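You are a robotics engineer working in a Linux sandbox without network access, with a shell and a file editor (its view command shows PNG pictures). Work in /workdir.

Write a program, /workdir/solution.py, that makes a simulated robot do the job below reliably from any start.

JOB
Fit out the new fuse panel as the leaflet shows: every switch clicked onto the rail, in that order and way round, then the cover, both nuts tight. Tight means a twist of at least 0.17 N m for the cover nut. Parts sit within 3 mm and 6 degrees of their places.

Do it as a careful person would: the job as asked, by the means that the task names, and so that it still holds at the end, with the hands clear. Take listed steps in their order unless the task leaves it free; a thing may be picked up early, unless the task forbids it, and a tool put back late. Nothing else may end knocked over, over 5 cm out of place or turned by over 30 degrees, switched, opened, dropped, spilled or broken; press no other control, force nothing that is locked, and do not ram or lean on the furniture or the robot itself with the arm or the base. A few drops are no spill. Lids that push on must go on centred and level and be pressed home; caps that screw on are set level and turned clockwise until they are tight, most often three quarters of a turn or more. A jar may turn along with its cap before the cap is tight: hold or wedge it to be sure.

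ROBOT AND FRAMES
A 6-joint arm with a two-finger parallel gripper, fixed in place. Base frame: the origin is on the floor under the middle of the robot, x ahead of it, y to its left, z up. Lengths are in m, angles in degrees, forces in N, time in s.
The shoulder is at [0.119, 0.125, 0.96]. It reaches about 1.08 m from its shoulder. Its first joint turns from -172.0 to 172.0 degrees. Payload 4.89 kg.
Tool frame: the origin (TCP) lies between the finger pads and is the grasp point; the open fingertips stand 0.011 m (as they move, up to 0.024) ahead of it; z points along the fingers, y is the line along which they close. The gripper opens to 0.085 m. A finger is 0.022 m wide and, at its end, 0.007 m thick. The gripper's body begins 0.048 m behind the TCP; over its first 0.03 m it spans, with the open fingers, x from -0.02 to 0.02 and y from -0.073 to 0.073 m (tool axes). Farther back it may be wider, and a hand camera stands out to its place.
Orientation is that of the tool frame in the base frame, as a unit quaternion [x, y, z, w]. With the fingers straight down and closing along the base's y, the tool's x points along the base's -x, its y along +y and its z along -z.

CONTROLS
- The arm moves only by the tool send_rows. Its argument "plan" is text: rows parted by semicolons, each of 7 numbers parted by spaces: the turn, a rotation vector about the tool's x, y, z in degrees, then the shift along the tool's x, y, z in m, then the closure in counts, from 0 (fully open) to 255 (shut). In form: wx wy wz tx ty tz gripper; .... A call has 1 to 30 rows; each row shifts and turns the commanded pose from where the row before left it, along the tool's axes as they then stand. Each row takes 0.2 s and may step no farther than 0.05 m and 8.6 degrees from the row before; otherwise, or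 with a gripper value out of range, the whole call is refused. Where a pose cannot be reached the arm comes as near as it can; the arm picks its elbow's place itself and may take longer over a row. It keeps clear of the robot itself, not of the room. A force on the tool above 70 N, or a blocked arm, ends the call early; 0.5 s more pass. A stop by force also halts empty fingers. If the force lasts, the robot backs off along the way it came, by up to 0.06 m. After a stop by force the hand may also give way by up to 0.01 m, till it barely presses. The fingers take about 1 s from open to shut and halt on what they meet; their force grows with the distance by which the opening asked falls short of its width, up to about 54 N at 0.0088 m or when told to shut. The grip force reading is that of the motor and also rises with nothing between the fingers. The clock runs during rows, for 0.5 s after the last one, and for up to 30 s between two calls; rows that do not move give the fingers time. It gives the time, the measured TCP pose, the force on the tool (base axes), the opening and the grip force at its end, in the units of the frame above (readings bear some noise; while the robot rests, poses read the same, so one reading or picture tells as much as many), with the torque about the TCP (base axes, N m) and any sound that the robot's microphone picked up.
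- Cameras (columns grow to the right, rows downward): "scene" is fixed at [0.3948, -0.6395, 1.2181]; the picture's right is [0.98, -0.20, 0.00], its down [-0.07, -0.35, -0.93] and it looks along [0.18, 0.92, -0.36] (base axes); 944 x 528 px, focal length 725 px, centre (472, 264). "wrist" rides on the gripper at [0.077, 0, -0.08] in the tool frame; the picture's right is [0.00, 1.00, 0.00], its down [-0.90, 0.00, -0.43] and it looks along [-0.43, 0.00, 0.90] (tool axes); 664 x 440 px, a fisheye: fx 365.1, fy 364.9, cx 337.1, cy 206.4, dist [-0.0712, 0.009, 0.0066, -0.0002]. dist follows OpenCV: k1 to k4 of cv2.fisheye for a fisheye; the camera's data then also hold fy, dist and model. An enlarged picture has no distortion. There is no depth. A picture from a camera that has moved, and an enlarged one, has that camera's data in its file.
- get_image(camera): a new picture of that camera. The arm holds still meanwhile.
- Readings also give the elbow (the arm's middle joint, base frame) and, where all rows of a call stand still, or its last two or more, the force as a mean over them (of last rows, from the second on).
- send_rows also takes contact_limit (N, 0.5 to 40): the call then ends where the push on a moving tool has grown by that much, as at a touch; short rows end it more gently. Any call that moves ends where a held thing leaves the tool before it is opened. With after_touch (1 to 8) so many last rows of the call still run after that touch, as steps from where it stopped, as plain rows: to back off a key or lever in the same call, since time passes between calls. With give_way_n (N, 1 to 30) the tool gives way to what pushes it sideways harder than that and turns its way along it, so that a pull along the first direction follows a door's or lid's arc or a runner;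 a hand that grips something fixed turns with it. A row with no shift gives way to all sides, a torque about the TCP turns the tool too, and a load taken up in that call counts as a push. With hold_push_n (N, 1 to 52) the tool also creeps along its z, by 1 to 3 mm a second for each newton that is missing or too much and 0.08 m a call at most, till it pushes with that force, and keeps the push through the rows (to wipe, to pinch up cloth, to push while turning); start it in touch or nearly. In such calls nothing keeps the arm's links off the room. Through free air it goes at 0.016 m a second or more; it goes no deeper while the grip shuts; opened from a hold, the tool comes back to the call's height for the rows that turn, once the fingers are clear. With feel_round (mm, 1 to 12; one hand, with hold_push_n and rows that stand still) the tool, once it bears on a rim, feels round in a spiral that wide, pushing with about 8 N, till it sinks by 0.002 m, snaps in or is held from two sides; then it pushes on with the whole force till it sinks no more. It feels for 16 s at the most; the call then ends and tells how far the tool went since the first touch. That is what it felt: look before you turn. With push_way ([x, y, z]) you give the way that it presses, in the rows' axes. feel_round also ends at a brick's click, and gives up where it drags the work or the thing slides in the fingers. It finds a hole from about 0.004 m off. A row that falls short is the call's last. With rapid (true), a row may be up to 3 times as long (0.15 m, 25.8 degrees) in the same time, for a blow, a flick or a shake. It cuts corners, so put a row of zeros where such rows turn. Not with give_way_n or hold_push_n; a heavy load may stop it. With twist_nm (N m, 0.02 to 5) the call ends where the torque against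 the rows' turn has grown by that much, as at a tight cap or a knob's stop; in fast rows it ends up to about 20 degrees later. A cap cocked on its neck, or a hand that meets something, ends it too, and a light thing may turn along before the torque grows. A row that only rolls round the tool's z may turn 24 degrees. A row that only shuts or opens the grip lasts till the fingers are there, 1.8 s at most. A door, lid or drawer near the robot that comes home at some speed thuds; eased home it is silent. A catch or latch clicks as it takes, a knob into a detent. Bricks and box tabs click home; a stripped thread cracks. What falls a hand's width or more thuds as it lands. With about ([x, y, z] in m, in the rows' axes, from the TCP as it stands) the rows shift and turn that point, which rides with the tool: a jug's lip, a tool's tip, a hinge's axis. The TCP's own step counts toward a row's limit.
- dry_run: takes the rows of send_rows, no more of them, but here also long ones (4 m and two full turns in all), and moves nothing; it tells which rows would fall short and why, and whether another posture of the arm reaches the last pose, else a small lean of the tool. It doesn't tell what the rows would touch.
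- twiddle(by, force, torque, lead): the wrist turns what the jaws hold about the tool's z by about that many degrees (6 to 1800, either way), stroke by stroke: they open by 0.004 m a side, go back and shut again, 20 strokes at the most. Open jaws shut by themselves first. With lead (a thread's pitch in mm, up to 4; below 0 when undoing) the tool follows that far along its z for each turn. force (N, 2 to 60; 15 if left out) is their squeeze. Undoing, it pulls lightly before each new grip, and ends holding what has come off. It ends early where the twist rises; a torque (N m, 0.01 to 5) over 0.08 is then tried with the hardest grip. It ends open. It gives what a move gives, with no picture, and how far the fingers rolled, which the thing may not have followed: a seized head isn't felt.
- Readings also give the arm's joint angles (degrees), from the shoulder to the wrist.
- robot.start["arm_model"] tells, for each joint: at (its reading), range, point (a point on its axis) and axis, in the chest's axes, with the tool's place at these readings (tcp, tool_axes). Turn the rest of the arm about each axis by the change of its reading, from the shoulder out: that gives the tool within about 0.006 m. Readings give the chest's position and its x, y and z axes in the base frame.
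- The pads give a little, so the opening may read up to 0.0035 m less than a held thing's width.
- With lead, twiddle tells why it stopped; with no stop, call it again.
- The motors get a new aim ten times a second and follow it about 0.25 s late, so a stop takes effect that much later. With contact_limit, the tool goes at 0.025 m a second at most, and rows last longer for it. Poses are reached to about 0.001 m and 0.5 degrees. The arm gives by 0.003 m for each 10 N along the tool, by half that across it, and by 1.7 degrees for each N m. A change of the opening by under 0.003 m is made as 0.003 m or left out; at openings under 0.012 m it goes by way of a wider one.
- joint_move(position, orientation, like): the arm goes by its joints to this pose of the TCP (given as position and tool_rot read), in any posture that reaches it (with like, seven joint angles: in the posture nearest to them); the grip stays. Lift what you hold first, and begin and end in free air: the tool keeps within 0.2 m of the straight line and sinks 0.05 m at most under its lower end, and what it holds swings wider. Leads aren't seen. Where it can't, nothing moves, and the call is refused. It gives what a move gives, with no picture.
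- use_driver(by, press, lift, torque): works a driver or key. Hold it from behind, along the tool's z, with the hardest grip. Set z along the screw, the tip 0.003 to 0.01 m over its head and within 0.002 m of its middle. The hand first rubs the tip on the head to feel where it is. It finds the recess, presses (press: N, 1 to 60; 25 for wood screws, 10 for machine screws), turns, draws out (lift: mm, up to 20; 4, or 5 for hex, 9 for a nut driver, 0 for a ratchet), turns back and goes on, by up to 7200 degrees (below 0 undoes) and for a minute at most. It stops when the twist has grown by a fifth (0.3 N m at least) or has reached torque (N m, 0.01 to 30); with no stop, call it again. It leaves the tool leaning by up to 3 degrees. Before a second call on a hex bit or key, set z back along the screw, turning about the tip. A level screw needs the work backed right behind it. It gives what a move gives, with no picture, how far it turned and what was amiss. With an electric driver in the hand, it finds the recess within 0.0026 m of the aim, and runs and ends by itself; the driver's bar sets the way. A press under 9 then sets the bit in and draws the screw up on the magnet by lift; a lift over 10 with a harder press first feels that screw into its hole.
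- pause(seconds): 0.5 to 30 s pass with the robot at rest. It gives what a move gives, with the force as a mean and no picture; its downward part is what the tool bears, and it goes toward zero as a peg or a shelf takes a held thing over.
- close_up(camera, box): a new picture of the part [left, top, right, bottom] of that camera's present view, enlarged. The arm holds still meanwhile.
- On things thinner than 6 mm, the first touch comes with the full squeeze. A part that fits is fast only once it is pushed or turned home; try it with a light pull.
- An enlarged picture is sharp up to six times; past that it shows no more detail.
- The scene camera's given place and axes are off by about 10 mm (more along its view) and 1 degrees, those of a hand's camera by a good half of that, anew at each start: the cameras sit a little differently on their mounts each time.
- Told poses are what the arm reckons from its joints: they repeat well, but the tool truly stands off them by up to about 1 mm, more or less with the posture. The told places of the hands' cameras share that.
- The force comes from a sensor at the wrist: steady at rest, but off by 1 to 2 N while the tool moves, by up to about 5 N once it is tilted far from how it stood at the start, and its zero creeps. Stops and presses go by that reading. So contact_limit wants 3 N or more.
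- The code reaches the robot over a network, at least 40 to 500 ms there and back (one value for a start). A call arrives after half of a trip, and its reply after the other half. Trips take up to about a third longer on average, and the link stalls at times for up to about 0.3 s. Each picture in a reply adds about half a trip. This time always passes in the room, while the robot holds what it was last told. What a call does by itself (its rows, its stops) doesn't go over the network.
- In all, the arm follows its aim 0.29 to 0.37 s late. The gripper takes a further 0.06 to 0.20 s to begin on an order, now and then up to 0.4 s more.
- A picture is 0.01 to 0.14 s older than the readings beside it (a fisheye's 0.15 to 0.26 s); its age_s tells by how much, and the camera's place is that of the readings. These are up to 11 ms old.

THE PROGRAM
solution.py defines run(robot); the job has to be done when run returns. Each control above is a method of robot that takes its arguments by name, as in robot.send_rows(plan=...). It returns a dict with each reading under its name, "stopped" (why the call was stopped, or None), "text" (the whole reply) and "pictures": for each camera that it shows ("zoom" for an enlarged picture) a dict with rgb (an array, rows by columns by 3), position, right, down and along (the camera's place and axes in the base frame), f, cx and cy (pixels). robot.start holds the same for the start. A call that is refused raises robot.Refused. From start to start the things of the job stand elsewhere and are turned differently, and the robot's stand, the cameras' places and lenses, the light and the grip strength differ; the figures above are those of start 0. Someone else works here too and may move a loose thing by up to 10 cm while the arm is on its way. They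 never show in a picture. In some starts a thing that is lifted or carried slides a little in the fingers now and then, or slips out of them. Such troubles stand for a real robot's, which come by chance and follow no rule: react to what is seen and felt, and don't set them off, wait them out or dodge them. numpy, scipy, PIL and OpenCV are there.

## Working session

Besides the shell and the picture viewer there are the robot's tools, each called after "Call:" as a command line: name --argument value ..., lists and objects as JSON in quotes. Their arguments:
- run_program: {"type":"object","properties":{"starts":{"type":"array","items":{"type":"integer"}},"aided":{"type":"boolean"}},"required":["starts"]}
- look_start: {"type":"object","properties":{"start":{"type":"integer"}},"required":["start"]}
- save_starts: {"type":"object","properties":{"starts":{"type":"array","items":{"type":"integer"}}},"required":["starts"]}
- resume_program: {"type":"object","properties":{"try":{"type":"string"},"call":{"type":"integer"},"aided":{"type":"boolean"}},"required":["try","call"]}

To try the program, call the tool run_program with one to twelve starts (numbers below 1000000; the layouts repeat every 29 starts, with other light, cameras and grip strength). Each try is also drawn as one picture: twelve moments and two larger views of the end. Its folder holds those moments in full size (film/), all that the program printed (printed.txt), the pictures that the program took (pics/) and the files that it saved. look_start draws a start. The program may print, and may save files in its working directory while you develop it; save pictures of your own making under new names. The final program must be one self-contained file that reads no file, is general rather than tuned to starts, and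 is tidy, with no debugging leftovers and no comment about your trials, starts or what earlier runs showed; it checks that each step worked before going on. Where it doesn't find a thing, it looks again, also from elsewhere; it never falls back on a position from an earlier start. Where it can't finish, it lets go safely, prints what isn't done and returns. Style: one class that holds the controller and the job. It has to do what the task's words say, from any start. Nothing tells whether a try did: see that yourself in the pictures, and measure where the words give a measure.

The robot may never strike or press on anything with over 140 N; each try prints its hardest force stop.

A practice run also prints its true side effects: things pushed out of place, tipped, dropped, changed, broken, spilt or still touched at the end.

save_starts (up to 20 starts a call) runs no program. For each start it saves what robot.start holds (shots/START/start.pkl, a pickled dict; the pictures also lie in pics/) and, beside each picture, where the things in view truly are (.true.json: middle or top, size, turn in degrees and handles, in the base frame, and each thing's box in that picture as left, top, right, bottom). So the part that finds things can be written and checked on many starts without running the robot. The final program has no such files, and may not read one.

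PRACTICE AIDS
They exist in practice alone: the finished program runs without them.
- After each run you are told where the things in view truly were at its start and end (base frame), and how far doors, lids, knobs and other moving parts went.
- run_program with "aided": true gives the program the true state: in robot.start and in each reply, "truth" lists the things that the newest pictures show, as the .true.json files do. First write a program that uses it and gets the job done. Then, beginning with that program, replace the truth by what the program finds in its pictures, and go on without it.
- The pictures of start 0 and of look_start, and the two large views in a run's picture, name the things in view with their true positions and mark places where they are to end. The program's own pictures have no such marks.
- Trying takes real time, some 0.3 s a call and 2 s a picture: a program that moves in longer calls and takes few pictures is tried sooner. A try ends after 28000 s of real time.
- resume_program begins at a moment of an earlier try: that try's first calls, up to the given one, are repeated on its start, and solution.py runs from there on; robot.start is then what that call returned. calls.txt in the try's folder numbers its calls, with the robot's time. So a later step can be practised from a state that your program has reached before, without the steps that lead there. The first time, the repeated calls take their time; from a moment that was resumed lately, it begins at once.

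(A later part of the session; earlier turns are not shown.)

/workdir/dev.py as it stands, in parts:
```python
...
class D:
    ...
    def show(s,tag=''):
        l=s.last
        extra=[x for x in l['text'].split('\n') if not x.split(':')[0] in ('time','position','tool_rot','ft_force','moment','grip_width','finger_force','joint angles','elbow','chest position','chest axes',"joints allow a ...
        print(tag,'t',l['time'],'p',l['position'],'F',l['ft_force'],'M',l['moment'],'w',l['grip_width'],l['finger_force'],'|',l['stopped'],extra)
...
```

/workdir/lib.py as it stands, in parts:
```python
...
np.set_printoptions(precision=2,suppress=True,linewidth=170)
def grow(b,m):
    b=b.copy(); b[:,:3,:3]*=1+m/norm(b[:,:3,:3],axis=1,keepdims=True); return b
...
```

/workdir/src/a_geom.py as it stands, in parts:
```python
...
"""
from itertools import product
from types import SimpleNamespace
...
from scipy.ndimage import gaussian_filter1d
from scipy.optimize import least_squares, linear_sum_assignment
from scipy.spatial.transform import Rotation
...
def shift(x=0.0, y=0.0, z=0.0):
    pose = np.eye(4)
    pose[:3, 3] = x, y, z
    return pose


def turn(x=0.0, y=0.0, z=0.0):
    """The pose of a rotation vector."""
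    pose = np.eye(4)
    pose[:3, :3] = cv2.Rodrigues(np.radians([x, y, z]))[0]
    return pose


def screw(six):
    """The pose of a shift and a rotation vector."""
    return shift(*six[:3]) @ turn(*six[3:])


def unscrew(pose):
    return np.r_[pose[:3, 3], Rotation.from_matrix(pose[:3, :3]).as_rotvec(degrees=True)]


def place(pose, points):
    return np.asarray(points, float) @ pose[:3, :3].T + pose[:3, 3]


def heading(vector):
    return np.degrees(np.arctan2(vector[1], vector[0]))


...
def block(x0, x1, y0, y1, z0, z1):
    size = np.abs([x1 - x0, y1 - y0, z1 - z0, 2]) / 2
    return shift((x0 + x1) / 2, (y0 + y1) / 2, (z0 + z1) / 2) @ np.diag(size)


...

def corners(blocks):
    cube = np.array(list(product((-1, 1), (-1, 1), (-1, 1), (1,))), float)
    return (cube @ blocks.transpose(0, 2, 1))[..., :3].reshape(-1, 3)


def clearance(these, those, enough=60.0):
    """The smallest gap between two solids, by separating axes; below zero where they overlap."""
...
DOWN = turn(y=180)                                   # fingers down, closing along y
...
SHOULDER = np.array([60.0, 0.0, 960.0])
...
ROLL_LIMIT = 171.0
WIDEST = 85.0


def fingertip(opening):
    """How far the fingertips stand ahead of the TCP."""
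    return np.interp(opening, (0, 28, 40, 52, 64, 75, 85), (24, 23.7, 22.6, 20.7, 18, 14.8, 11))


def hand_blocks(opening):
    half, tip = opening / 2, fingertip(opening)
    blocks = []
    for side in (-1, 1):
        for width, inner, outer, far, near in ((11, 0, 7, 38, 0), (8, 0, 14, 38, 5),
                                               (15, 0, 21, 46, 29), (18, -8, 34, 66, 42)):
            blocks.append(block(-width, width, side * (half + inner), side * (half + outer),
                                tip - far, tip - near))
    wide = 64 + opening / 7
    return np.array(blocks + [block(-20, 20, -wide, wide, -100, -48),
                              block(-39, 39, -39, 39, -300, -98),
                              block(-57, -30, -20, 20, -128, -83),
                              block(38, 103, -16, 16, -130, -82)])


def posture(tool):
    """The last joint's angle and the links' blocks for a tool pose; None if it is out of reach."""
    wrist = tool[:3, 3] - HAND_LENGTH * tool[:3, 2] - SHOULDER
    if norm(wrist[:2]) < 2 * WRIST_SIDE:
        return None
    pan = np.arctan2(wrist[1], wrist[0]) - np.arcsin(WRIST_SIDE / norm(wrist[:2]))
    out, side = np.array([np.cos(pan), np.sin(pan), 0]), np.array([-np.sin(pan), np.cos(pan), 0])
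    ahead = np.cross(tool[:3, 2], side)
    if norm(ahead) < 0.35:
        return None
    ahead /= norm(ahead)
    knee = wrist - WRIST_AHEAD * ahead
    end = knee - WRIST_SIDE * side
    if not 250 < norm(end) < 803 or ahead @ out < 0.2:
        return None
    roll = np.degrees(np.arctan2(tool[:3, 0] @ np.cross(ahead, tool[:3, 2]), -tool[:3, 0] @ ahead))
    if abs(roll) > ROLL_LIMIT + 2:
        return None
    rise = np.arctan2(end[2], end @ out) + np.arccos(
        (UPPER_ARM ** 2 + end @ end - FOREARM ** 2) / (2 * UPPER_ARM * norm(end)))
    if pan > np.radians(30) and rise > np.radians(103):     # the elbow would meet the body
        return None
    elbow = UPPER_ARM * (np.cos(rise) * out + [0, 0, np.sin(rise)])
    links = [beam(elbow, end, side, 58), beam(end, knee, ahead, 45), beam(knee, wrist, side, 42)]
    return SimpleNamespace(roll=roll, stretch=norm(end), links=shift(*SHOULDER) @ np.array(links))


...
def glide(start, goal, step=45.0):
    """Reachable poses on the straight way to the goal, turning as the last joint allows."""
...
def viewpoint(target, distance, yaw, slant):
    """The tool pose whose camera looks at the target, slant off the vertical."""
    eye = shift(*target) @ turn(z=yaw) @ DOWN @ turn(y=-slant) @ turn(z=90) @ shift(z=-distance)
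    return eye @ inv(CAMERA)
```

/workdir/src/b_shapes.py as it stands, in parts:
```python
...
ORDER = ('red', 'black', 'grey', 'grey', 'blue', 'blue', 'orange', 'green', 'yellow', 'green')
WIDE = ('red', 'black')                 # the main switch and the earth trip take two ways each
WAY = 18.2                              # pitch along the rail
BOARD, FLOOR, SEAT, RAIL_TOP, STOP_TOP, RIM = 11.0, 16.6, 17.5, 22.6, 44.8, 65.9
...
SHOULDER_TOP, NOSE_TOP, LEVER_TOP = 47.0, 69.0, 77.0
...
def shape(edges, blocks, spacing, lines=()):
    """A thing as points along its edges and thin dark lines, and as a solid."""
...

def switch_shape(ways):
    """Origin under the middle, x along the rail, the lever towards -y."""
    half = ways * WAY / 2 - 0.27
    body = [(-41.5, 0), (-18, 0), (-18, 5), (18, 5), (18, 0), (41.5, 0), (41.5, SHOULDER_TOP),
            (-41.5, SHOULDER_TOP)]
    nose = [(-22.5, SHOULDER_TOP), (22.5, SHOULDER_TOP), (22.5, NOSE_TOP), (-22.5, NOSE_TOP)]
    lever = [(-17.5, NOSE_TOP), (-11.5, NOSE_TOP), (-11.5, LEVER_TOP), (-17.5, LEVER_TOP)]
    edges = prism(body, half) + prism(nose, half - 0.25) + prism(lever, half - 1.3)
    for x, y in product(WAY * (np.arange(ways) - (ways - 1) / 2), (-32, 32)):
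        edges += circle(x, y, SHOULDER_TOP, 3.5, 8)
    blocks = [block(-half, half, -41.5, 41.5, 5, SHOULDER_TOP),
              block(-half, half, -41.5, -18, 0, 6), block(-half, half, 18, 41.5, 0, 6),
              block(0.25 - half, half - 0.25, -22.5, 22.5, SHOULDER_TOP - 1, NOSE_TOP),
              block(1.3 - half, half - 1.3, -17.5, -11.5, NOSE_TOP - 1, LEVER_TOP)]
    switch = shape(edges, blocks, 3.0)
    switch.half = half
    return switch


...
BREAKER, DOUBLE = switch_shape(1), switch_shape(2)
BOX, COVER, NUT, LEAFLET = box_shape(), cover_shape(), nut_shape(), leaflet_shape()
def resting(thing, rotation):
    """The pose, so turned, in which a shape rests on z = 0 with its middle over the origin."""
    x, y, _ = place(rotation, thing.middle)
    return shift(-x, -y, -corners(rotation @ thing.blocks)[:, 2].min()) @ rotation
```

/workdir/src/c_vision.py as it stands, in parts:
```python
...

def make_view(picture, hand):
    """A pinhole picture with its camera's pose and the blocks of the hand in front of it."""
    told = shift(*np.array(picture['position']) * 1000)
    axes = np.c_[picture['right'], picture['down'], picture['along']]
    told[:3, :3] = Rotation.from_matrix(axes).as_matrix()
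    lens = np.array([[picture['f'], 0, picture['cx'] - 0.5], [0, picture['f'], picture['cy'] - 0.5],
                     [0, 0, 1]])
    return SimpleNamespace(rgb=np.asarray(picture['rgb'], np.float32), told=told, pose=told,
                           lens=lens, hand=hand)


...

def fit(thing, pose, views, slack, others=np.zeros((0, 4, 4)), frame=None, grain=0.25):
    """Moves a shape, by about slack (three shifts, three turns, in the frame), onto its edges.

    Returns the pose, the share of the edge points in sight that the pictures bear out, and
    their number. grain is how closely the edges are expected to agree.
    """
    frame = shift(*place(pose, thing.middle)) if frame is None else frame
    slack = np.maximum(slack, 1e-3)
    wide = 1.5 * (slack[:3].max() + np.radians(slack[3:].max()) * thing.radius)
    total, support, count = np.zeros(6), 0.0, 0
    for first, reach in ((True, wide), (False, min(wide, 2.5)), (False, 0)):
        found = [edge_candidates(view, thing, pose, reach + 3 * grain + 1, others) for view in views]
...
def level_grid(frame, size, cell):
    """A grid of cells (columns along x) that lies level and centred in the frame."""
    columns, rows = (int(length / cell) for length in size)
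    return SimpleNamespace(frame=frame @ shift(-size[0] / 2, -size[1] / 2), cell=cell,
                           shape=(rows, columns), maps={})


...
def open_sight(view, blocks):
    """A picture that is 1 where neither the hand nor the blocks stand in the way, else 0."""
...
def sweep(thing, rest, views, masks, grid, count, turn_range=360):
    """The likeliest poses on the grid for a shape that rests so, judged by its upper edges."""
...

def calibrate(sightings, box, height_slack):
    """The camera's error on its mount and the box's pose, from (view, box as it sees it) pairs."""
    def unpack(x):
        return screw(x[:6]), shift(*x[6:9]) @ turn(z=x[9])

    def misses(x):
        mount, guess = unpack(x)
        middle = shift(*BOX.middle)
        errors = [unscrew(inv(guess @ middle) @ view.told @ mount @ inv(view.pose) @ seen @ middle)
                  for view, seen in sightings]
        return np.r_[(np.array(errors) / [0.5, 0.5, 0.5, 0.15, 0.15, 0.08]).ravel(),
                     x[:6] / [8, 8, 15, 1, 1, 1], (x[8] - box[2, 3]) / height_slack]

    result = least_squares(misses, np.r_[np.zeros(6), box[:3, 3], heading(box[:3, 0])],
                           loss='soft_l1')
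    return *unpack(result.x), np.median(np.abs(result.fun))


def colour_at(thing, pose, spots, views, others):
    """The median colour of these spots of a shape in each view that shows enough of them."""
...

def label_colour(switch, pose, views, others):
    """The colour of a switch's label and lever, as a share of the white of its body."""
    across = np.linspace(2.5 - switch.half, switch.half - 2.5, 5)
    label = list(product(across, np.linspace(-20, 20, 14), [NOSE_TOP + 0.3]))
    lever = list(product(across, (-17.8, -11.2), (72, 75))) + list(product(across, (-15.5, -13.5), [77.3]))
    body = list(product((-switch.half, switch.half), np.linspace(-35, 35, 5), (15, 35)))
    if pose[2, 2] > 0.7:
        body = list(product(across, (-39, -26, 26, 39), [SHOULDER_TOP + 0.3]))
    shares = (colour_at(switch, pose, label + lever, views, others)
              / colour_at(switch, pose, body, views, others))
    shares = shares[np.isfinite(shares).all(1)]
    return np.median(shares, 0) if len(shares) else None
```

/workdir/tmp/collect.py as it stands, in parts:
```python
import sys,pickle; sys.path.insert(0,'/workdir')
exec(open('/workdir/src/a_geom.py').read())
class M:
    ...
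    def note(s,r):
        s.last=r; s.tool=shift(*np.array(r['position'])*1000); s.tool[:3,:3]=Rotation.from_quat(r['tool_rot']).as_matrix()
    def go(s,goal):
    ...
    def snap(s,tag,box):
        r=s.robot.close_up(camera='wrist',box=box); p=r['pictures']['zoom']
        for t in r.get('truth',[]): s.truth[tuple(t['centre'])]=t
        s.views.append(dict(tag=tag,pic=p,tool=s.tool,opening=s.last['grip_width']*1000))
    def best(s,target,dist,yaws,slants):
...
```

```bash
cd /workdir; python3 - <<'E'
s=open('src/a_geom.py').read()
s=s.replace("from itertools import product","from functools import cache\nfrom itertools import islice, product")
s=s.replace("from scipy.optimize import least_squares, linear_sum_assignment","from scipy.optimize import least_squares")
s=s.replace('''def corners(blocks):''','''def grown(blocks, margin):
    blocks = blocks.copy()
    blocks[:, :3, :3] *= 1 + margin / norm(blocks[:, :3, :3], axis=1, keepdims=True)
    return blocks


def corners(blocks):''')
i=s.index('def hand_blocks'); j=s.index('def posture')
s=s[:i]+'''@cache
def hand_blocks(opening, way_in=0.0):
    """The hand, camera last; with way_in, all that it sweeps as it comes in from that far."""
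    half, tip, wide = opening / 2, fingertip(opening), 64 + opening / 7
    spans = [(-width, width, side * (half + inner), side * (half + outer), tip - far, tip - near)
             for side in (-1, 1) for width, inner, outer, far, near in
             ((11, 0, 7, 38, 0), (8, 0, 14, 38, 5), (15, 0, 21, 46, 29), (18, -8, 34, 66, 42))]
    spans += [(-20, 20, -wide, wide, -100, -48), (-39, 39, -39, 39, -300, -98),
              (-57, -30, -20, 20, -128, -83), (38, 103, -16, 16, -130, -82)]
    return np.array([block(*span[:4], span[4] - way_in, span[5]) for span in spans])


'''+s[j:]
s=s.replace("WIDEST = 85.0","WIDEST = 85.0\nAPPROACH = 60.0                                      # the straight way in to a grip")
open('src/a_geom.py','w').write(s)

s=open('src/b_shapes.py').read()
s=s.replace('''WIDE = ('red', 'black') ''','''LABELS = {'red': (0.75, 0.30, 0.29), 'black': (0.33, 0.32, 0.31), 'grey': (0.56, 0.57, 0.59),
          'blue': (0.38, 0.51, 0.82), 'orange': (1.06, 0.71, 0.40), 'green': (0.40, 0.66, 0.41),
          'yellow': (1.04, 0.93, 0.44)}  # as shares of the body's white
WIDE = ('red', 'black') ''')
s=s.replace("def switch_shape(ways):",'''def joined(things, poses):
    """Several shapes as one, with the middle of the first."""
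    whole = SimpleNamespace(**vars(things[0]))
    pairs = list(zip(things, poses))
    whole.points = np.concatenate([place(pose, thing.points) for thing, pose in pairs])
    whole.tangents = np.concatenate([thing.tangents @ pose[:3, :3].T for thing, pose in pairs])
    whole.blocks = np.concatenate([pose @ thing.blocks for thing, pose in pairs])
    whole.is_line = np.concatenate([thing.is_line for thing in things])
    return whole


def switch_shape(ways):''')
s+='''

def shape_of(kind):
    return {'nut': NUT, 'cover': COVER}.get(kind, DOUBLE if kind in WIDE else BREAKER)


def slot_of(index):
    """The pose in the box of the switch with this place in the order."""
    ways = [2 if kind in WIDE else 1 for kind in ORDER]
    return shift(WAY * (sum(ways[:index]) + ways[index] / 2 - 6), 0, SEAT)


# ---------------------------------------------------------------- grips

def grip_at(tips, width, merit=0.0):
    """A grip with the fingertips at this pose in a thing's frame."""
    return SimpleNamespace(tool=tips @ shift(z=-fingertip(width)), width=width, opening=width + 9,
                           merit=merit)


def fitting_grips(kind):
    """The grips from straight above in which a thing can be fitted."""
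    if kind == 'nut':
        return [grip_at(shift(z=3) @ turn(z=yaw) @ DOWN, 24) for yaw in range(0, 360, 20)]
    if kind == 'cover':
        return [grip_at(shift(0, 46, 5.5) @ turn(z=yaw) @ DOWN, 14) for yaw in (0, 180)]
    aside = 0 if kind in WIDE else 4.5          # keeps the fingers off the switch to the left
    return [grip_at(shift(aside, 0, SHOULDER_TOP + 1.8) @ turn(z=yaw) @ DOWN, 45, merit)
            for yaw, merit in ((0, 0.5), (180, 0.0))]


@cache
def moving_grips(kind):
    """All grips for moving a thing: a list for each way of coming at it, the firmest first."""
    thing = shape_of(kind)
    if kind == 'nut':
        faces = [(shift(z=7) @ turn(z=yaw), 24, 2, 7, 25) for yaw in range(0, 180, 30)]
    else:
        faces = [(shift(z=58), 45, thing.half, 11, 130),
                 (shift(z=46) @ turn(z=90), 2 * thing.half, 22, 23, 250)]
        faces += [(shift(0, y, 23.5) @ turn(x=90), 47, thing.half, 9.5, 160) for y in (-32, 32)]
    groups = []
    for (frame, width, half_x, half_z, least), angle in product(faces, range(0, 360, 10)):
        face = np.array(list(product(np.arange(1 - half_x, half_x, 2), [0],
                                     np.arange(1 - half_z, half_z, 2))))
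        x, _, z = place(inv(turn(y=angle) @ DOWN), face).T
        options = []
        for depth in range(-8, 15, 2):
            areas = [(4 * ((np.abs(x - side) < 11) & (z < depth)).sum() - abs(side) / 4, side)
                     for side in range(-15, 16, 3)]
            for area, side in sorted(areas, reverse=True):
                if area < least:
                    break
                grip = grip_at(frame @ turn(y=angle) @ DOWN @ shift(side, 0, depth), width,
                               min(area / least, 2) - 2)
                hand = hand_blocks(grip.opening, APPROACH)
                if clearance(grip.tool @ shift(z=1.3) @ hand, thing.blocks, 2) > 1.4:
                    options.append(grip)
                    break
        options.sort(key=lambda grip: -grip.merit)
        if options:
            groups += [options, [SimpleNamespace(**{**vars(grip), 'tool': grip.tool @ turn(z=180)})
                                 for grip in options]]
    return groups
'''
open('src/b_shapes.py','w').write(s)

s=open('src/c_vision.py').read()
s=s.replace("def fit(thing, pose, views, slack, others=np.zeros((0, 4, 4)), frame=None, grain=0.25):","def fit(thing, pose, views, slack, others=NOTHING, frame=None, grain=0.25):")
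s=s.replace("def make_view(","NOTHING = np.zeros((0, 4, 4))\n\n\ndef make_view(")
s=s.replace("def calibrate(sightings, box, height_slack):","def calibrate(sightings, box):").replace("x[:6] / [8, 8, 15, 1, 1, 1], (x[8] - box[2, 3]) / height_slack]","x[:6] / [8, 8, 15, 1, 1, 1]]")
i=s.index('def label_colour')
s=s[:i]+'''def identify(thing, pose, views, others):
    """What kind of part a shape found here is, by its colour; None if it is none."""
    if thing is NUT:
        spots = [(radius * np.cos(a), radius * np.sin(a), z) for a in np.arange(12) * np.pi / 6
                 for radius, z in ((7.5, -0.2), (12.1, 4), (12.1, 10), (7.5, 14.2))]
        red, _, blue = colour_at(thing, pose, spots, views, others).T
        return 'nut' if ((red - blue) > 0.38 * red).any() else None
    across = np.linspace(2.5 - thing.half, thing.half - 2.5, 5)
    label = (list(product(across, np.linspace(-20, 20, 14), [NOSE_TOP + 0.3]))
             + list(product(across, (-17.8, -11.2), (72, 75)))
             + list(product(across, (-15.5, -13.5), [LEVER_TOP + 0.3])))
    body = (list(product(across, (-39, -26, 26, 39), [SHOULDER_TOP + 0.3])) if pose[2, 2] > 0.7 else
            list(product((-thing.half, thing.half), np.linspace(-35, 35, 5), (15, 35))))
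    shares = np.log((colour_at(thing, pose, label, views, others) + 1)
                    / (colour_at(thing, pose, body, views, others) + 1))
    shares = shares[np.isfinite(shares).all(1)]
    if not len(shares):
        return None
    return min((kind for kind in LABELS if shape_of(kind) is thing),
               key=lambda kind: np.std(np.median(shares, 0) - np.log(LABELS[kind])))
'''
open('src/c_vision.py','w').write(s)
E
cat > src/d_job.py <<'E'


# ---------------------------------------------------------------- the controller and the job

FLAT = np.array([1.0, 1, 0, 0, 0, 1])      # how a thing on the table is free to move
UPRIGHT, SIDES, ENDS = [np.eye(4)], [turn(y=90), turn(y=-90)], [turn(x=90), turn(x=-90)]


class PanelFitter:
    """Steps raise RuntimeError when they go wrong; the job then looks round and tries again."""

    def __init__(self, robot):
        self.robot = robot
        self.read(robot.start)
        self.aim, self.closure = self.tool, 0     # what the arm and the fingers were last told
        self.mount = np.eye(4)                    # the wrist camera's error on its mount
        self.table = 740.0                        # a first guess; the box gives the true height
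        self.box = self.leaflet = self.outline = None
        self.loose, self.fitted = [], []          # parts: kind, shape, pose
        self.held = self.grip = self.in_hand = None

    # ------------------------------------------------------------ moving

    def read(self, reply):
        self.reply = reply
        self.tool = shift(*np.array(reply['position']) * 1000)
        self.tool[:3, :3] = Rotation.from_quat(reply['tool_rot']).as_matrix()
        self.opening = reply['grip_width'] * 1000
        self.force = np.array(reply.get('mean force', reply['ft_force']))

    def send(self, poses, **limits):
        """Runs a row to each pose. Returns whether one of the limits ended the move."""
        for first in range(0, len(poses), 30):
            start, rows = self.aim, []
            for pose in poses[first:first + 30]:
                step, self.aim = unscrew(inv(self.aim) @ pose), pose
                rows.append('%.4f %.4f %.4f %.6f %.6f %.6f %d'
                            % (*step[3:], *step[:3] / 1000, self.closure))
            self.read(self.robot.send_rows(plan='; '.join(rows), **limits))
            stopped = self.reply['stopped'] or ''
            fell_short = 'out of reach' in self.reply['text']
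            if "row's line" in stopped:
                way = self.aim[:3, 3] - start[:3, 3]
                left = (self.aim[:3, 3] - self.tool[:3, 3]) @ way / (way @ way + 1e-9)
                self.aim = shift(*-left * way) @ self.aim
            elif stopped or fell_short:
                self.aim = self.tool
            if self.held and self.closure == 255 and self.opening < self.grip.width - 5:
                raise RuntimeError(f'the {self.held.kind} part slipped out of the fingers')
            if 'asked' in stopped:
                return True
            if stopped or fell_short:
                raise RuntimeError(stopped or 'the arm fell short')
        return False

    def move(self, goal, step=45.0, **limits):
        poses = glide(self.aim, goal, step)
        if poses is None:
            raise RuntimeError('a straight move is out of reach')
        return self.send(poses, **limits)

    def nudge(self, change, step=45.0, **limits):
        """Moves by a change of pose in the base frame."""
        return self.move(change @ self.aim, step, **limits)

    def bring(self, goal):
        """Moves until the measured pose is the goal, taking up the play in the joints."""
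        self.move(goal)
        for _ in range(3):
            error = unscrew(inv(self.tool) @ goal)
            if norm(error[:2]) < 0.35 and abs(error[2]) < 0.8 and norm(error[3:]) < 0.3:
                break
            self.move(self.aim @ screw(0.6 * error))

    def set_fingers(self, opening):
        self.closure = int(np.clip(round(255 * (1 - opening / WIDEST)), 0, 255))
        self.send([self.aim] * 2)

    def world(self, without=None):
        """All that stands on the table, as blocks."""
        solids = [part.pose @ part.shape.blocks for part in self.loose + self.fitted
                  if part is not without and part is not self.held]
        solids += [pose @ thing.blocks for thing, pose in ((BOX, self.box), (LEAFLET, self.leaflet))
                   if pose is not None]
        return np.concatenate([NOTHING] + solids)

    def route(self, goal):
        """The lowest clear way to the goal, as poses for rows; None if there is none."""
        if not posture(goal):
            return None
        world = np.concatenate([self.world(), [block(-2e3, 2e3, -2e3, 2e3, 0, self.table)]])
        opening = max(self.opening, WIDEST * (1 - self.closure / 255))
        load = np.concatenate([hand_blocks(round(opening)),
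                               self.in_hand @ self.held.shape.blocks if self.held else NOTHING])

        def gap(pose):
            arm = posture(pose)
            return clearance(np.concatenate([pose @ load, arm.links if arm else NOTHING]), world, 20)

        ends = [(pose[:3, 3], gap(pose) - 1) for pose in (self.aim, goal)]
        if ends[1][1] < 1:
            return None

        def clear(start, end):
            poses = glide(start, end, 15)
            return poses and all(gap(pose) >= min(18, *(least + 0.15 * norm(pose[:3, 3] - at)
                                                        for at, least in ends)) for pose in poses)

        def raised(pose, height):
            inward = (SHOULDER - pose[:3, 3]) * [1, 1, 0]
            tries = [shift(*inward / norm(inward) * pull + [0, 0, max(height - pose[2, 3], 0)]) @ pose
                     for pull in (0, 15, 40, 80, 140, -40, -90)]
            return next(filter(posture, tries), pose)

        for bend, height in product((None, 620, 500), (0, 110, 140, 170, 200, 240, 290, 350)):
            stops = [self.aim] + [raised(end, self.table + height) for end in (self.aim, goal)] + [goal]
            if bend:
                middle = (stops[1][:3, 3] + stops[2][:3, 3]) / 2 - SHOULDER
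                middle[:2] *= bend / norm(middle[:2])
                stops.insert(2, shift(*SHOULDER + middle) @ turn(z=heading(middle)) @ DOWN)
            legs = [leg for leg in zip(stops, stops[1:]) if norm(leg[0] - leg[1]) > 1e-6]
            if all(clear(*leg) for leg in legs):
                return [pose for leg in legs for pose in glide(*leg) + [leg[1]]]
        return None

    def travel(self, goal):
        poses = self.route(goal)
        if poses is None:
            raise RuntimeError('there is no clear way for the arm')
        self.send(poses + [goal])
        drift = unscrew(inv(self.aim) @ self.tool)
        self.aim = self.aim @ screw(drift * np.repeat([0.5, 0.5 * (norm(drift[3:]) > 0.6)], 3))

    # ------------------------------------------------------------ looking

    def picture(self):
        picture = self.robot.close_up(camera='wrist', box=[132, 6, 532, 406])['pictures']['zoom']
        margin = 5 if self.box is None else 0.5
        view = make_view(picture, self.tool @ grown(hand_blocks(round(self.opening))[:-1], margin))
        view.pose = view.told @ self.mount
        return view

    def look_from(self, poses):
        """A picture from the first of these poses that the arm can get to, in a list."""
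        for pose in poses:
            if self.route(pose):
                self.travel(pose)
                return [self.picture()]
        return []

    def survey(self, attempt):
        """Pictures of the whole bench from above; each attempt looks from other places."""
        self.set_fingers(WIDEST)
        stagger, side = ((0, 1), (11, -1), (-9, 1))[attempt % 3]
        stations = [(540, a) for a in (-12, 14, 40, 66)] + [(810, a) for a in (66, 46, 27, 8, -12)]
        views = []
        for radius, angle in stations:
            angle += stagger
            target = place(shift(*SHOULDER[:2], self.table) @ turn(z=angle), [radius, 0, 0])
            yaw = angle + (150 if side > 0 else 190)
            views += self.look_from(viewpoint(target, 490, yaw, slant) for slant in (0, 6, 12, 18))
        return views

    def find_box(self, views):
        """Finds the box and the leaflet behind it, as well as an uncalibrated camera allows."""
        guesses = []
        for view in views:
            grid = level_grid(shift(*view.pose[:2, 3], self.table), (800, 800), 4)
            guesses += [(*guess, view) for guess in
                        sweep(BOX, np.eye(4), [view], [open_sight(view, NOTHING)], grid, 1, 180)]
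        guesses.sort(key=lambda guess: -guess[0])
        fits = [(*fit(BOX, pose, [view], [6, 6, 14, 0.7, 0.7, 1.5]), view)
                for _, pose, view in guesses[:4]]
        box, support, count, view = max(fits, key=lambda found: found[1] * found[2])
        if support < 0.55 or count < 400:
            raise RuntimeError('the box was not found')
        if box[:2, 1] @ box[:2, 3] < 0:
            box = box @ turn(z=180)
        self.box = box
        self.calibrate(views, [12, 12, 12, 1, 1, 1.5])
        self.find_leaflet(views)

    def find_leaflet(self, views):
        box = self.box @ BOX.blocks
        grid = level_grid(self.box @ shift(y=220), (800, 320), 4)
        guesses = sweep(LEAFLET, turn(z=-30), views, [open_sight(v, box) for v in views], grid, 4, 60)
        fits = [fit(LEAFLET, pose, views, [25, 6, 0, 0, 0, 2], box, pose, 2) for _, pose in guesses]
        pose, support, _ = max(fits, key=lambda found: found[1])
        if support < 0.6:
            raise RuntimeError('the leaflet was not found')
        self.leaflet = pose

    def calibrate(self, views, slack):
        """Measures the camera's mount, the box's pose and the table's height together."""
        fits = [(view, *fit(BOX, self.box, [view], slack)) for view in views]
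        sightings = [(view, pose) for view, pose, support, count in fits
                     if support > 0.55 and count > 400]
        self.mount, self.box, misfit = calibrate(sightings, self.box)
        self.table = self.box[2, 3]
        for view in views:
            view.pose = view.told @ self.mount
        return len(sightings) >= 6 and misfit < 1

    def get_bearings(self, attempt):
        self.box = self.leaflet = None
        self.nudge(shift(z=max(0, self.table + 370 - self.aim[2, 3])))
        views = self.survey(attempt)
        self.find_box(views)
        close, yaw = [], heading(self.box[:3, 0])
        for side, slant in ((180, 0), (180, 35), (135, 15), (90, 30), (45, 15), (0, 35), (-45, 15)):
            close += self.look_from(viewpoint(place(self.box, BOX.middle), 300, yaw + side, slant + more)
                                    for more in (0, 10, 20))
        self.calibrate(views + close, [10, 10, 10, 1, 1, 1.5])
        if not self.calibrate(views + close, [2, 2, 2, 0.4, 0.4, 0.4]):
            raise RuntimeError('the pictures of the box do not agree')
        self.find_leaflet(views)
        self.take_stock(views)

    def missing(self):
        """The kinds of the parts that are neither fitted nor known to lie about."""
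        kinds = list(ORDER) + ['cover', 'nut', 'nut']
        for part in self.fitted + self.loose:
            if part.kind in kinds:
                kinds.remove(part.kind)
        return kinds

    def search(self, views, grid, guesses_for):
        """Adds the missing parts that the views show; guesses_for lists (shape, rotations, count)."""
        known = self.world()
        masks = [open_sight(view, known) for view in views]
        found = []
        for thing, rotations, count in guesses_for:
            for rotation in rotations if thing in map(shape_of, self.missing()) else ():
                yaws = (0, 180) if rotation[2, 2] > 0.9 and thing is not NUT else (0,)
                span = 1 if thing is NUT and abs(rotation[2, 2]) > 0.9 else 360 / len(yaws)
                slack = [3, 3, 0, 0, 0, 0 if span == 1 else min(4, 240 / thing.radius)]
                for _, pose in sweep(thing, resting(thing, rotation), views, masks, grid, count, span):
                    if clearance(pose @ thing.blocks, known) > -5:
                        found += [(thing, *fit(thing, pose @ turn(z=yaw), views, slack, known, grain=0.5))
                                  for yaw in yaws]
        for thing, pose, support, count in sorted(found, key=lambda hit: -hit[2]):
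            if support > 0.46 and count > 30 and clearance(pose @ thing.blocks, self.world()) > -2.5:
                kind = 'cover' if thing is COVER else identify(thing, pose, views, self.world())
                if kind in self.missing():
                    self.loose.append(SimpleNamespace(kind=kind, shape=thing, pose=pose))

    def take_stock(self, views):
        """Finds all loose parts anew."""
        self.loose = []
        self.search(views, level_grid(self.box, (1400, 800), 4), [(COVER, UPRIGHT, 2)])
        grid = level_grid(self.box, (1400, 800), 2.5)
        self.search(views, grid, [(BREAKER, UPRIGHT, 24), (DOUBLE, UPRIGHT + SIDES, 8),
                                  (BREAKER, SIDES, 5), (NUT, UPRIGHT, 14)])
        spots = corners(self.world())[:, :2].astype(np.float32)
        if self.outline is not None:
            spots = np.concatenate([spots, self.outline[:, 0]])
        self.outline = cv2.convexHull(spots)        # all within it is table

    def look_round(self, attempt, wanted):
        """Takes stock, from more and more places while the wanted part isn't among the loose."""
        views = []
        for more in range(3):
            views += self.survey(attempt + more)
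            self.take_stock(views)
            if any(part.kind == wanted for part in self.loose):
                return
        raise RuntimeError(f'the {wanted} part was not found')

    def confirm(self, part, slack=4.0):
        """Measures a loose part in a new picture, and makes sure that its neighbours haven't moved."""
        view = self.picture()
        for other in [part] + [other for other in self.loose if other is not part]:
            spin = 0 if other.kind == 'nut' else min(1, 60 / other.shape.radius)
            pose, support, count = fit(other.shape, other.pose, [view], FLAT * slack * [1, 1, 1, 1, 1, spin],
                                       self.world(other), grain=0.35)
            in_view = count > 0.3 * len(other.shape.points)
            if other is part and support > 0.42:
                part.pose = pose
            elif other is part or (in_view and support < 0.33):
                raise RuntimeError(f'the {other.kind} part is not where it was')

    def measure_held(self, view):
        """Updates how the held part sits in the fingers."""
        thing = self.held.shape
        pads = self.tool @ shift(z=fingertip(self.opening) - 8)
        spin = {'nut': 0, 'cover': 0.5}.get(self.held.kind, 0.6)
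        for slack in ([1.5, 1, 1.5, 0.6, 1.5, spin], [7, 1, 7, 1, 12, spin]):
            pose, support, _ = fit(thing, self.tool @ self.in_hand, [view], slack, self.world(), pads)
            if support > 0.5:
                self.in_hand = inv(self.tool) @ pose
                return
        raise RuntimeError(f'the {self.held.kind} part has shifted in the fingers')

    def sight(self):
        """Measures the held part and returns the box's pose, both from one picture."""
        view = self.picture()
        self.measure_held(view)
        panel = joined([BOX] + [part.shape for part in self.fitted],
                       [np.eye(4)] + [inv(self.box) @ part.pose for part in self.fitted])
        carried = self.tool @ self.in_hand
        box, support, count = fit(panel, self.box, [view], [1, 1, 0.7, 0.15, 0.15, 0.2],
                                  grown(carried @ self.held.shape.blocks, 1), shift(*carried[:3, 3]))
        return box if support > 0.4 and count > 60 else self.box

    # ------------------------------------------------------------ planning

    def merit(self, pose, grip, world):
        """How well the hand gets at a thing at this pose with this grip; None if it can't."""
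        tool = pose @ grip.tool
        if tool[2, 2] > -0.5 or corners(tool @ hand_blocks(grip.width))[:, 2].min() < self.table + 1.4:
            return None
        arms = [posture(p) for p in (tool, tool @ shift(z=-APPROACH), shift(z=40) @ tool)]
        if not all(arms) or max(abs(arm.roll) for arm in arms) > ROLL_LIMIT - 3:
            return None
        stretch = max(arm.stretch for arm in arms)
        hand = np.concatenate([tool @ hand_blocks(grip.opening, APPROACH), arms[0].links, arms[1].links])
        gap = clearance(hand, world, 12)
        if gap < 2 or stretch > 798:
            return None
        return grip.merit + gap / 6 - 1 - (1 + tool[2, 2]) - max(stretch - 770, 0) / 50

    def best_grip(self, pose, grips, world):
        """The best of these grips and its merit, or (None, None)."""
        rated = [(self.merit(pose, grip, world), grip) for grip in grips]
        return max((pair for pair in rated if pair[0] is not None), key=lambda pair: pair[0],
                   default=(None, None))

    def free_places(self, part, near, rotations, world):
        """Poses on clear table for a part, turned in these ways, the nearest first."""
        spots = place(self.box, list(product(range(-600, 601, 35), range(-280, 400, 35), [0])))
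        spots = np.concatenate([[[*near[:2], self.table]], spots])
        for spot in sorted(spots, key=lambda spot: norm(spot - near)):
            if (cv2.pointPolygonTest(self.outline, (spot[0], spot[1]), True) < 35
                    or clearance(shift(*spot) @ block(-9, 9, -9, 9, 0, 30)[None], world) < 18):
                continue
            for rotation, yaw in product(rotations, range(0, 360, 30)):
                pose = shift(*spot) @ turn(z=yaw) @ resting(part.shape, rotation)
                if clearance(pose @ part.shape.blocks, world, 20) > 16:
                    yield pose

    def moves(self, part, pose, steps, world, grips=None):
        """Yields (merit, grip, new pose): first moves of so many that end in a fitting grip."""
        rotations = UPRIGHT if steps == 1 else SIDES
        groups = [[grip] for grip in grips] if grips else moving_grips(part.kind)
        picks = []
        for group in groups:
            if min((rotation @ group[0].tool)[2, 2] for rotation in rotations) < -0.5:
                rated = ((0 if grips else self.merit(pose, grip, world), grip) for grip in group)
                picks += islice((pair for pair in rated if pair[0] is not None), 1)
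        picks = sorted(picks, key=lambda pair: -pair[0])[:14]
        middle = place(pose, part.shape.middle)
        for goal in self.free_places(part, middle, rotations, world) if picks else ():
            rated = [(pick, self.merit(goal, grip, world), grip) for pick, grip in picks]
            rated = [(pick + put, grip) for pick, put, grip in rated if put is not None]
            if not rated:
                continue
            if steps == 1:
                then = self.best_grip(goal, fitting_grips(part.kind), world)[0]
            else:
                then = next(self.moves(part, goal, 1, world), (None,))[0]
            if then is not None:
                merit, grip = max(rated, key=lambda pair: pair[0])
                change = unscrew(inv(pose) @ goal)
                yield merit + then - norm(change[:3]) / 300 - norm(change[3:]) / 200, grip, goal

    def plan_move(self, part, pose, grips=None):
        """The grip and the new pose for a part that can't be fitted from where it is."""
        world = self.world(part)
        plans = []
        for steps, count in ((1, 40), (2, 8)):
            plans += [(merit - 1.5 * steps, grip, goal) for merit, grip, goal in
                      islice(self.moves(part, pose, steps, world, grips), count)]
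            if plans and max(plan[0] for plan in plans) > -2.5:
                break
        if not plans:
            raise RuntimeError(f'the hand cannot get at the {part.kind} part')
        return max(plans, key=lambda plan: plan[0])[1:]

    # ------------------------------------------------------------ handling

    def pick(self, part, grip):
        self.set_fingers(grip.opening)
        self.travel(part.pose @ grip.tool @ shift(z=-APPROACH))
        self.confirm(part)
        tool = part.pose @ grip.tool
        self.move(tool @ shift(z=-32))
        blocked = self.move(tool, 8, contact_limit=6)
        try:
            if blocked:
                raise RuntimeError(f'the fingers met something on the way to the {part.kind} part')
            self.confirm(part, 2.5)
            if norm(unscrew(inv(self.tool) @ part.pose @ grip.tool)[:3]) > 2.5:
                raise RuntimeError(f'the {part.kind} part is not between the fingers')
            self.set_fingers(0)
            if abs(self.opening - grip.width) > 3.5:
                raise RuntimeError(f'the fingers did not close on the {part.kind} part')
        except RuntimeError:
            self.let_go(grip)
            raise
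        self.held, self.grip, self.in_hand = part, grip, inv(self.tool) @ part.pose
        self.in_hand[1, 3] -= (inv(self.tool) @ part.pose @ grip.tool)[1, 3]    # the fingers centre it
        self.nudge(shift(z=12), 6)
        self.nudge(shift(z=28))

    def let_go(self, grip):
        """Opens the fingers a little and draws them back."""
        self.held = None
        self.set_fingers(grip.opening)
        self.move(self.aim @ shift(z=-APPROACH), 20)

    def set_down(self, pose):
        part = self.held
        self.travel(shift(z=35) @ pose @ inv(self.in_hand))
        self.measure_held(self.picture())
        self.move(shift(z=8) @ pose @ inv(self.in_hand))
        self.measure_held(self.picture())
        tool = pose @ inv(self.in_hand)
        self.move(shift(z=4) @ tool)
        self.move(shift(z=-4) @ tool, 1.5, contact_limit=4)
        part.pose = pose
        self.let_go(self.grip)
        self.confirm(part)

    def fetch(self, kind):
        """Takes up a part of this kind in a fitting grip, first setting it upright if need be."""
        for _ in range(5):
            options = []
            for part in self.loose:
                if part.kind == kind:
                    merit, grip = (self.best_grip(part.pose, fitting_grips(kind), self.world(part))
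                                   if part.pose[2, 2] > 0.99 else (None, None))
                    options.append((-9 if merit is None else merit, part, grip))
            if not options:
                raise RuntimeError(f'no {kind} part is in sight')
            _, part, grip = max(options, key=lambda option: option[0])
            if grip:
                return self.pick(part, grip)
            grip, goal = self.plan_move(part, part.pose)
            self.pick(part, grip)
            self.set_down(goal)
        raise RuntimeError(f'the {kind} part could not be set upright')

    def hover(self, pose_in_box, box=None):
        """The tool's pose that puts the held part at this pose in the box."""
        return (self.box if box is None else box) @ pose_in_box @ inv(self.in_hand)

    def finish(self, pose_in_box):
        part = self.held
        part.pose = self.box @ pose_in_box
        self.loose = [other for other in self.loose if other is not part]
        self.fitted.append(part)
        self.let_go(self.grip)

    # ------------------------------------------------------------ the job

    def fit_switch(self, index):
        self.fetch(ORDER[index])
        slot = slot_of(index)
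        low = STOP_TOP - SEAT + 4 if index == len(ORDER) - 1 else 10
        self.travel(self.hover(shift(3, 0, LEVER_TOP + 10) @ slot))
        box = self.sight()
        pads = place(inv(self.in_hand), [(x, 0, fingertip(self.opening)) for x in (-11, 11)])
        if (pads[:, 0].min() < -self.held.shape.half - 0.3 or pads[:, 2].max() > NOSE_TOP - 9
                or abs(pads[0, 2] - pads[1, 2]) > 3):
            raise RuntimeError('the switch sits badly in the fingers')
        self.move(self.hover(shift(3, 0, LEVER_TOP + 2) @ slot, box))
        if self.move(self.hover(shift(3, 0, low) @ slot, box), 10, contact_limit=8):
            raise RuntimeError('the switch met something on its way into the box')
        for x, y in ((0, 0), (0, 0), (-0.4, 0.8), (-0.4, -0.8), (0.6, 0), (0, 1.6), (0, -1.6)):
            box = self.sight()
            seat = self.hover(shift(x, y) @ slot, box)
            self.bring(shift(z=low) @ seat)
            self.nudge(shift(z=-low - 1.5), 2, contact_limit=7)
            if self.tool[2, 3] - seat[2, 3] < 3 and self.press_home():
                return self.finish(slot)
            self.nudge(shift(z=seat[2, 3] + low - self.aim[2, 3]))
        raise RuntimeError('the switch did not click onto the rail')

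    def press_home(self):
        """Pushes harder and harder until the switch clicks."""
        rest, clicked = self.aim, False
        while not clicked and self.force[2] < 47 and rest[2, 3] - self.aim[2, 3] < 30:
            self.nudge(shift(z=-np.clip((50 - self.force[2]) / 4, 1.5, 5)), 2.5)
            clicked = 'snap' in str(self.reply.get('heard'))
        self.move(shift(z=self.tool[2, 3] - rest[2, 3] + 0.5) @ rest, 5)
        return clicked

    def fit_cover(self):
        self.fetch('cover')
        seat = shift(z=RIM)
        above = SEAT + LEVER_TOP - RIM + 5
        self.travel(self.hover(shift(z=above + 12) @ seat))
        self.move(self.hover(shift(z=above) @ seat, self.sight()))
        above = SEAT + NOSE_TOP - RIM + 2.5
        for x, y, yaw in ((0, 0, 0), (0, 0, 0), (0.7, 0, 0), (-0.7, 0, 0), (0, 0.7, 0), (0, -0.7, 0),
                          (0, 0, 0.3), (0, 0, -0.3)):
            goal = self.hover(shift(x, y) @ turn(z=yaw) @ seat, self.sight())
            self.bring(shift(z=above) @ goal)
            self.nudge(shift(z=-above - 2), 2, contact_limit=6)
            if self.tool[2, 3] - goal[2, 3] < 2:
                return self.finish(seat)
            self.nudge(shift(z=goal[2, 3] + above - self.aim[2, 3]))
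        raise RuntimeError('the cover did not go over the switches and studs')

    def fit_nut(self, side):
        self.fetch('nut')

    def recover(self, attempt, wanted):
        """Puts down what the hand holds and takes stock again."""
        if self.held and self.opening < self.grip.width - 5:
            self.held = None
        self.nudge(shift(z=max(0, self.table + 190 - self.aim[2, 3])), 20)
        if self.held:
            grip = SimpleNamespace(**{**vars(self.grip), 'tool': inv(self.in_hand)})
            self.set_down(self.plan_move(self.held, self.tool @ self.in_hand, [grip])[1])
        self.look_round(attempt, wanted)

    def run(self):
        self.get_bearings(0)
        steps = [(kind, self.fit_switch, (index,)) for index, kind in enumerate(ORDER)]
        steps += [('cover', self.fit_cover, ())]
        for kind, step, arguments in steps:
            for attempt in range(4):
                try:
                    if attempt:
                        self.recover(attempt - 1, kind)
                    step(*arguments)
                    break
                except RuntimeError as trouble:
                    print(f'{kind}: {trouble}')
            else:
                print('not done:', kind)
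                return


def run(robot):
    PanelFitter(robot).run()
E
cat > harness.py <<'E'
# development wrapper: logs to log.txt in the run folder, saves views and state snapshots
import glob,pickle,time,traceback,builtins,copy
for _f in sorted(glob.glob('/workdir/src/[a-d]_*.py')): exec(compile(open(_f).read(),_f,'exec'))
np.set_printoptions(precision=2,suppress=True,linewidth=200)
LOG=open('log.txt','a',buffering=1)
def log(*a): builtins.print(*a,file=LOG)
def print(*a): builtins.print(*a); log('PRINT',*a)
_fit=fit
FITLOG=[False]
def fit(thing,pose,views,slack,*a,**k):
    r=_fit(thing,pose,views,slack,*a,**k)
    if FITLOG[0] and r[2]:
        nm={id(BREAKER):'brk',id(DOUBLE):'dbl',id(NUT):'nut',id(COVER):'cov',id(LEAFLET):'leaf'}.get(id(thing),'box')
        log('      fit',nm,'sup %.2f n %d'%r[1:],unscrew(inv(pose)@r[0]))
    return r
class Counter:
    def __init__(s,r): s.r=r; s.n=0; s.start=r.start; s.Refused=r.Refused
    def __getattr__(s,k):
        f=getattr(s.r,k)
        def g(**kw): s.n+=1; return f(**kw)
        return g
class Dev(PanelFitter):
    def __init__(s,robot): PanelFitter.__init__(s,Counter(robot)); s.stock=0
    def rel(s,T): return T if s.box is None else inv(s.box)@T
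    def send(s,poses,**k):
        try: return PanelFitter.send(s,poses,**k)
        finally:
            r=s.reply; T=s.rel(s.tool); R=np.eye(3) if s.box is None else s.box[:3,:3]
            log('  #%d t%.0f'%(s.robot.n,r['time']),len(poses),k or '',T[:3,3].round(1),'lag',((s.tool[:3,3]-s.aim[:3,3])@R).round(1),unscrew(s.tool@inv(s.aim))[3:]@R,'F',(s.force@R).round(1),'w%.1f'%s.opening,r.get('heard',''),(r['stopped'] or '')[:50],'SHORT' if 'out of reach' in r['text'] else '')
    def snapshot(s,tag):
        d={k:v for k,v in vars(s).items() if k not in('robot','reply')}
        pickle.dump(d,open('state_%s_%d.pkl'%(tag,s.robot.n),'wb'))
    def restore(s,path):
        d=pickle.load(open(path,'rb')); vars(s).update(d)
        for p in s.loose+s.fitted: p.shape=shape_of(p.kind)
    def take_stock(s,views):
        t=time.time(); s.stock+=1
        pickle.dump(([SimpleNamespace(**{**vars(v),'rgb':v.rgb.astype('u1')}) for v in views],{k:v for k,v in vars(s).items() if k not in('robot','reply')}),open('stock%d.pkl'%s.stock,'wb'))
        PanelFitter.take_stock(s,views)
        log('STOCK %.1fs'%(time.time()-t),'mount',unscrew(s.mount),'box',s.box[:3,3],'missing',s.missing(),[(p.kind,s.rel(p.pose)[:3,3].round().tolist()) for p in s.loose])
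def _wrap(name,fits=False,snap=False):
    base=getattr(PanelFitter,name)
    def f(s,*a,**k):
        if snap: s.snapshot(name+''.join(map(str,a)))
        log(name.upper(),'#%d'%s.robot.n,*[getattr(x,'kind',x) for x in a if isinstance(x,(int,str)) or hasattr(x,'kind')]); t=time.time()
        old=FITLOG[0]; FITLOG[0]=fits or (old and name=='measure_held')
        try: r=base(s,*a,**k)
        finally: FITLOG[0]=old
        if name=='plan_move': log('   plan %.1fs'%(time.time()-t),'width',r[0].width,'grip',unscrew(r[0].tool),'goal',unscrew(s.rel(r[1])))
        if name=='measure_held': log('   slide',unscrew(s.in_hand@s.grip.tool))
        return r
    setattr(Dev,name,f)
for n in('fit_switch','fit_cover','fit_nut','recover'): _wrap(n,snap=True)
for n in('pick','set_down','plan_move','press_home','let_go'): _wrap(n)
for n in('confirm','sight','measure_held'): _wrap(n,fits=True)
E
cat > solution.py <<'E'
exec(open('/workdir/harness.py').read())
def run(robot):
    Dev(robot).run()
E
sed -i 's/^def grow(b,m):/def grow(b,m):/; s/\[a-c\]_/[a-d]_/' lib.py; python3 -c "
from lib import *
for k in('red','grey','nut'):
    t=time.time(); g=moving_grips(k); print(k,len(g),sum(map(len,g)),time.time()-t)
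"
```

```text
red 202 1808 1.0845263004302979
grey 206 1308 0.7984602451324463
nut 432 3456 0.3304421901702881
```

Call:
run_program --starts '[30]' --aided true

```text
start 30: the program crashed; ended at 58 s after 34 calls; force stops 0; side effects: none; picture: runs/018_start30/film.png
truly, at the start (base frame, m): fuse panel cover middle [0.511, 0.256, 0.749], turned -45.0 degrees; main switch middle [0.867, 0.237, 0.779], turned -27.0 degrees; earth trip switch middle [0.591, 0.629, 0.758], turned 66.0 degrees; grey breaker middle [0.319, 0.459, 0.779], turned -33.0 degrees; grey breaker middle [0.829, 0.017, 0.779], turned -70.0 degrees; blue breaker middle [0.713, 0.161, 0.779], turned -78.0 degrees; blue breaker middle [0.383, 0.611, 0.779], turned -56.0 degrees; orange breaker middle [0.781, 0.107, 0.779], turned -33.0 degrees; green breaker middle [0.432, 0.568, 0.779], turned -43.0 degrees; yellow breaker middle [0.478, 0.529, 0.779], turned -46.0 degrees; green breaker middle [0.896, 0.165, 0.779], turned -72.0 degrees; cover nut middle [0.248, 0.494, 0.747], turned 18.0 degrees
truly, at the end (base frame, m): fuse panel cover middle [0.511, 0.256, 0.749], turned -45.0 degrees; main switch middle [0.867, 0.237, 0.779], turned -27.0 degrees; earth trip switch middle [0.591, 0.629, 0.758], turned 66.0 degrees; grey breaker middle [0.319, 0.459, 0.779], turned -33.0 degrees; grey breaker middle [0.829, 0.017, 0.779], turned -70.0 degrees; blue breaker middle [0.713, 0.161, 0.779], turned -78.0 degrees; blue breaker middle [0.383, 0.611, 0.779], turned -56.0 degrees; orange breaker middle [0.781, 0.107, 0.779], turned -33.0 degrees; green breaker middle [0.432, 0.568, 0.779], turned -43.0 degrees; yellow breaker middle [0.478, 0.529, 0.779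], turned -46.0 degrees; green breaker middle [0.896, 0.165, 0.779], turned -72.0 degrees; cover nut middle [0.248, 0.494, 0.747], turned 18.0 degrees; fuse panel leaflet middle [0.932, 0.453, 0.873], turned -54.0 degrees
Traceback (most recent call last):
  File "solution.py", line 3, in run
    Dev(robot).run()
    ~~~~~~~~~~~~~~^^
  File "/workdir/src/d_job.py", line 519, in run
    self.get_bearings(0)
    ~~~~~~~~~~~~~~~~~^^^
  File "/workdir/src/d_job.py", line 217, in get_bearings
    self.take_stock(views)
    ~~~~~~~~~~~~~~~^^^^^^^
  File "<string>", line 39, in take_stock
  File "/workdir/src/d_job.py", line 252, in take_stock
    self.search(views, grid, [(BREAKER, UPRIGHT, 24), (DOUBLE, UPRIGHT + SIDES, 8),
    ~~~~~~~~~~~^^^^^^^^^^^^^^^^^^^^^^^^^^^^^^^^^^^^^^^^^^^^^^^^^^^^^^^^^^^^^^^^^^^^
  File "/workdir/src/d_job.py", line 233, in search
    for rotation in rotations if thing in map(shape_of, self.missing()) else ():
                                 ^^^^^^^^^^^^^^^^^^^^^^^^^^^^^^^^^^^^^^
ValueError: operands could not be broadcast together with shapes (482,3) (370,3)
```

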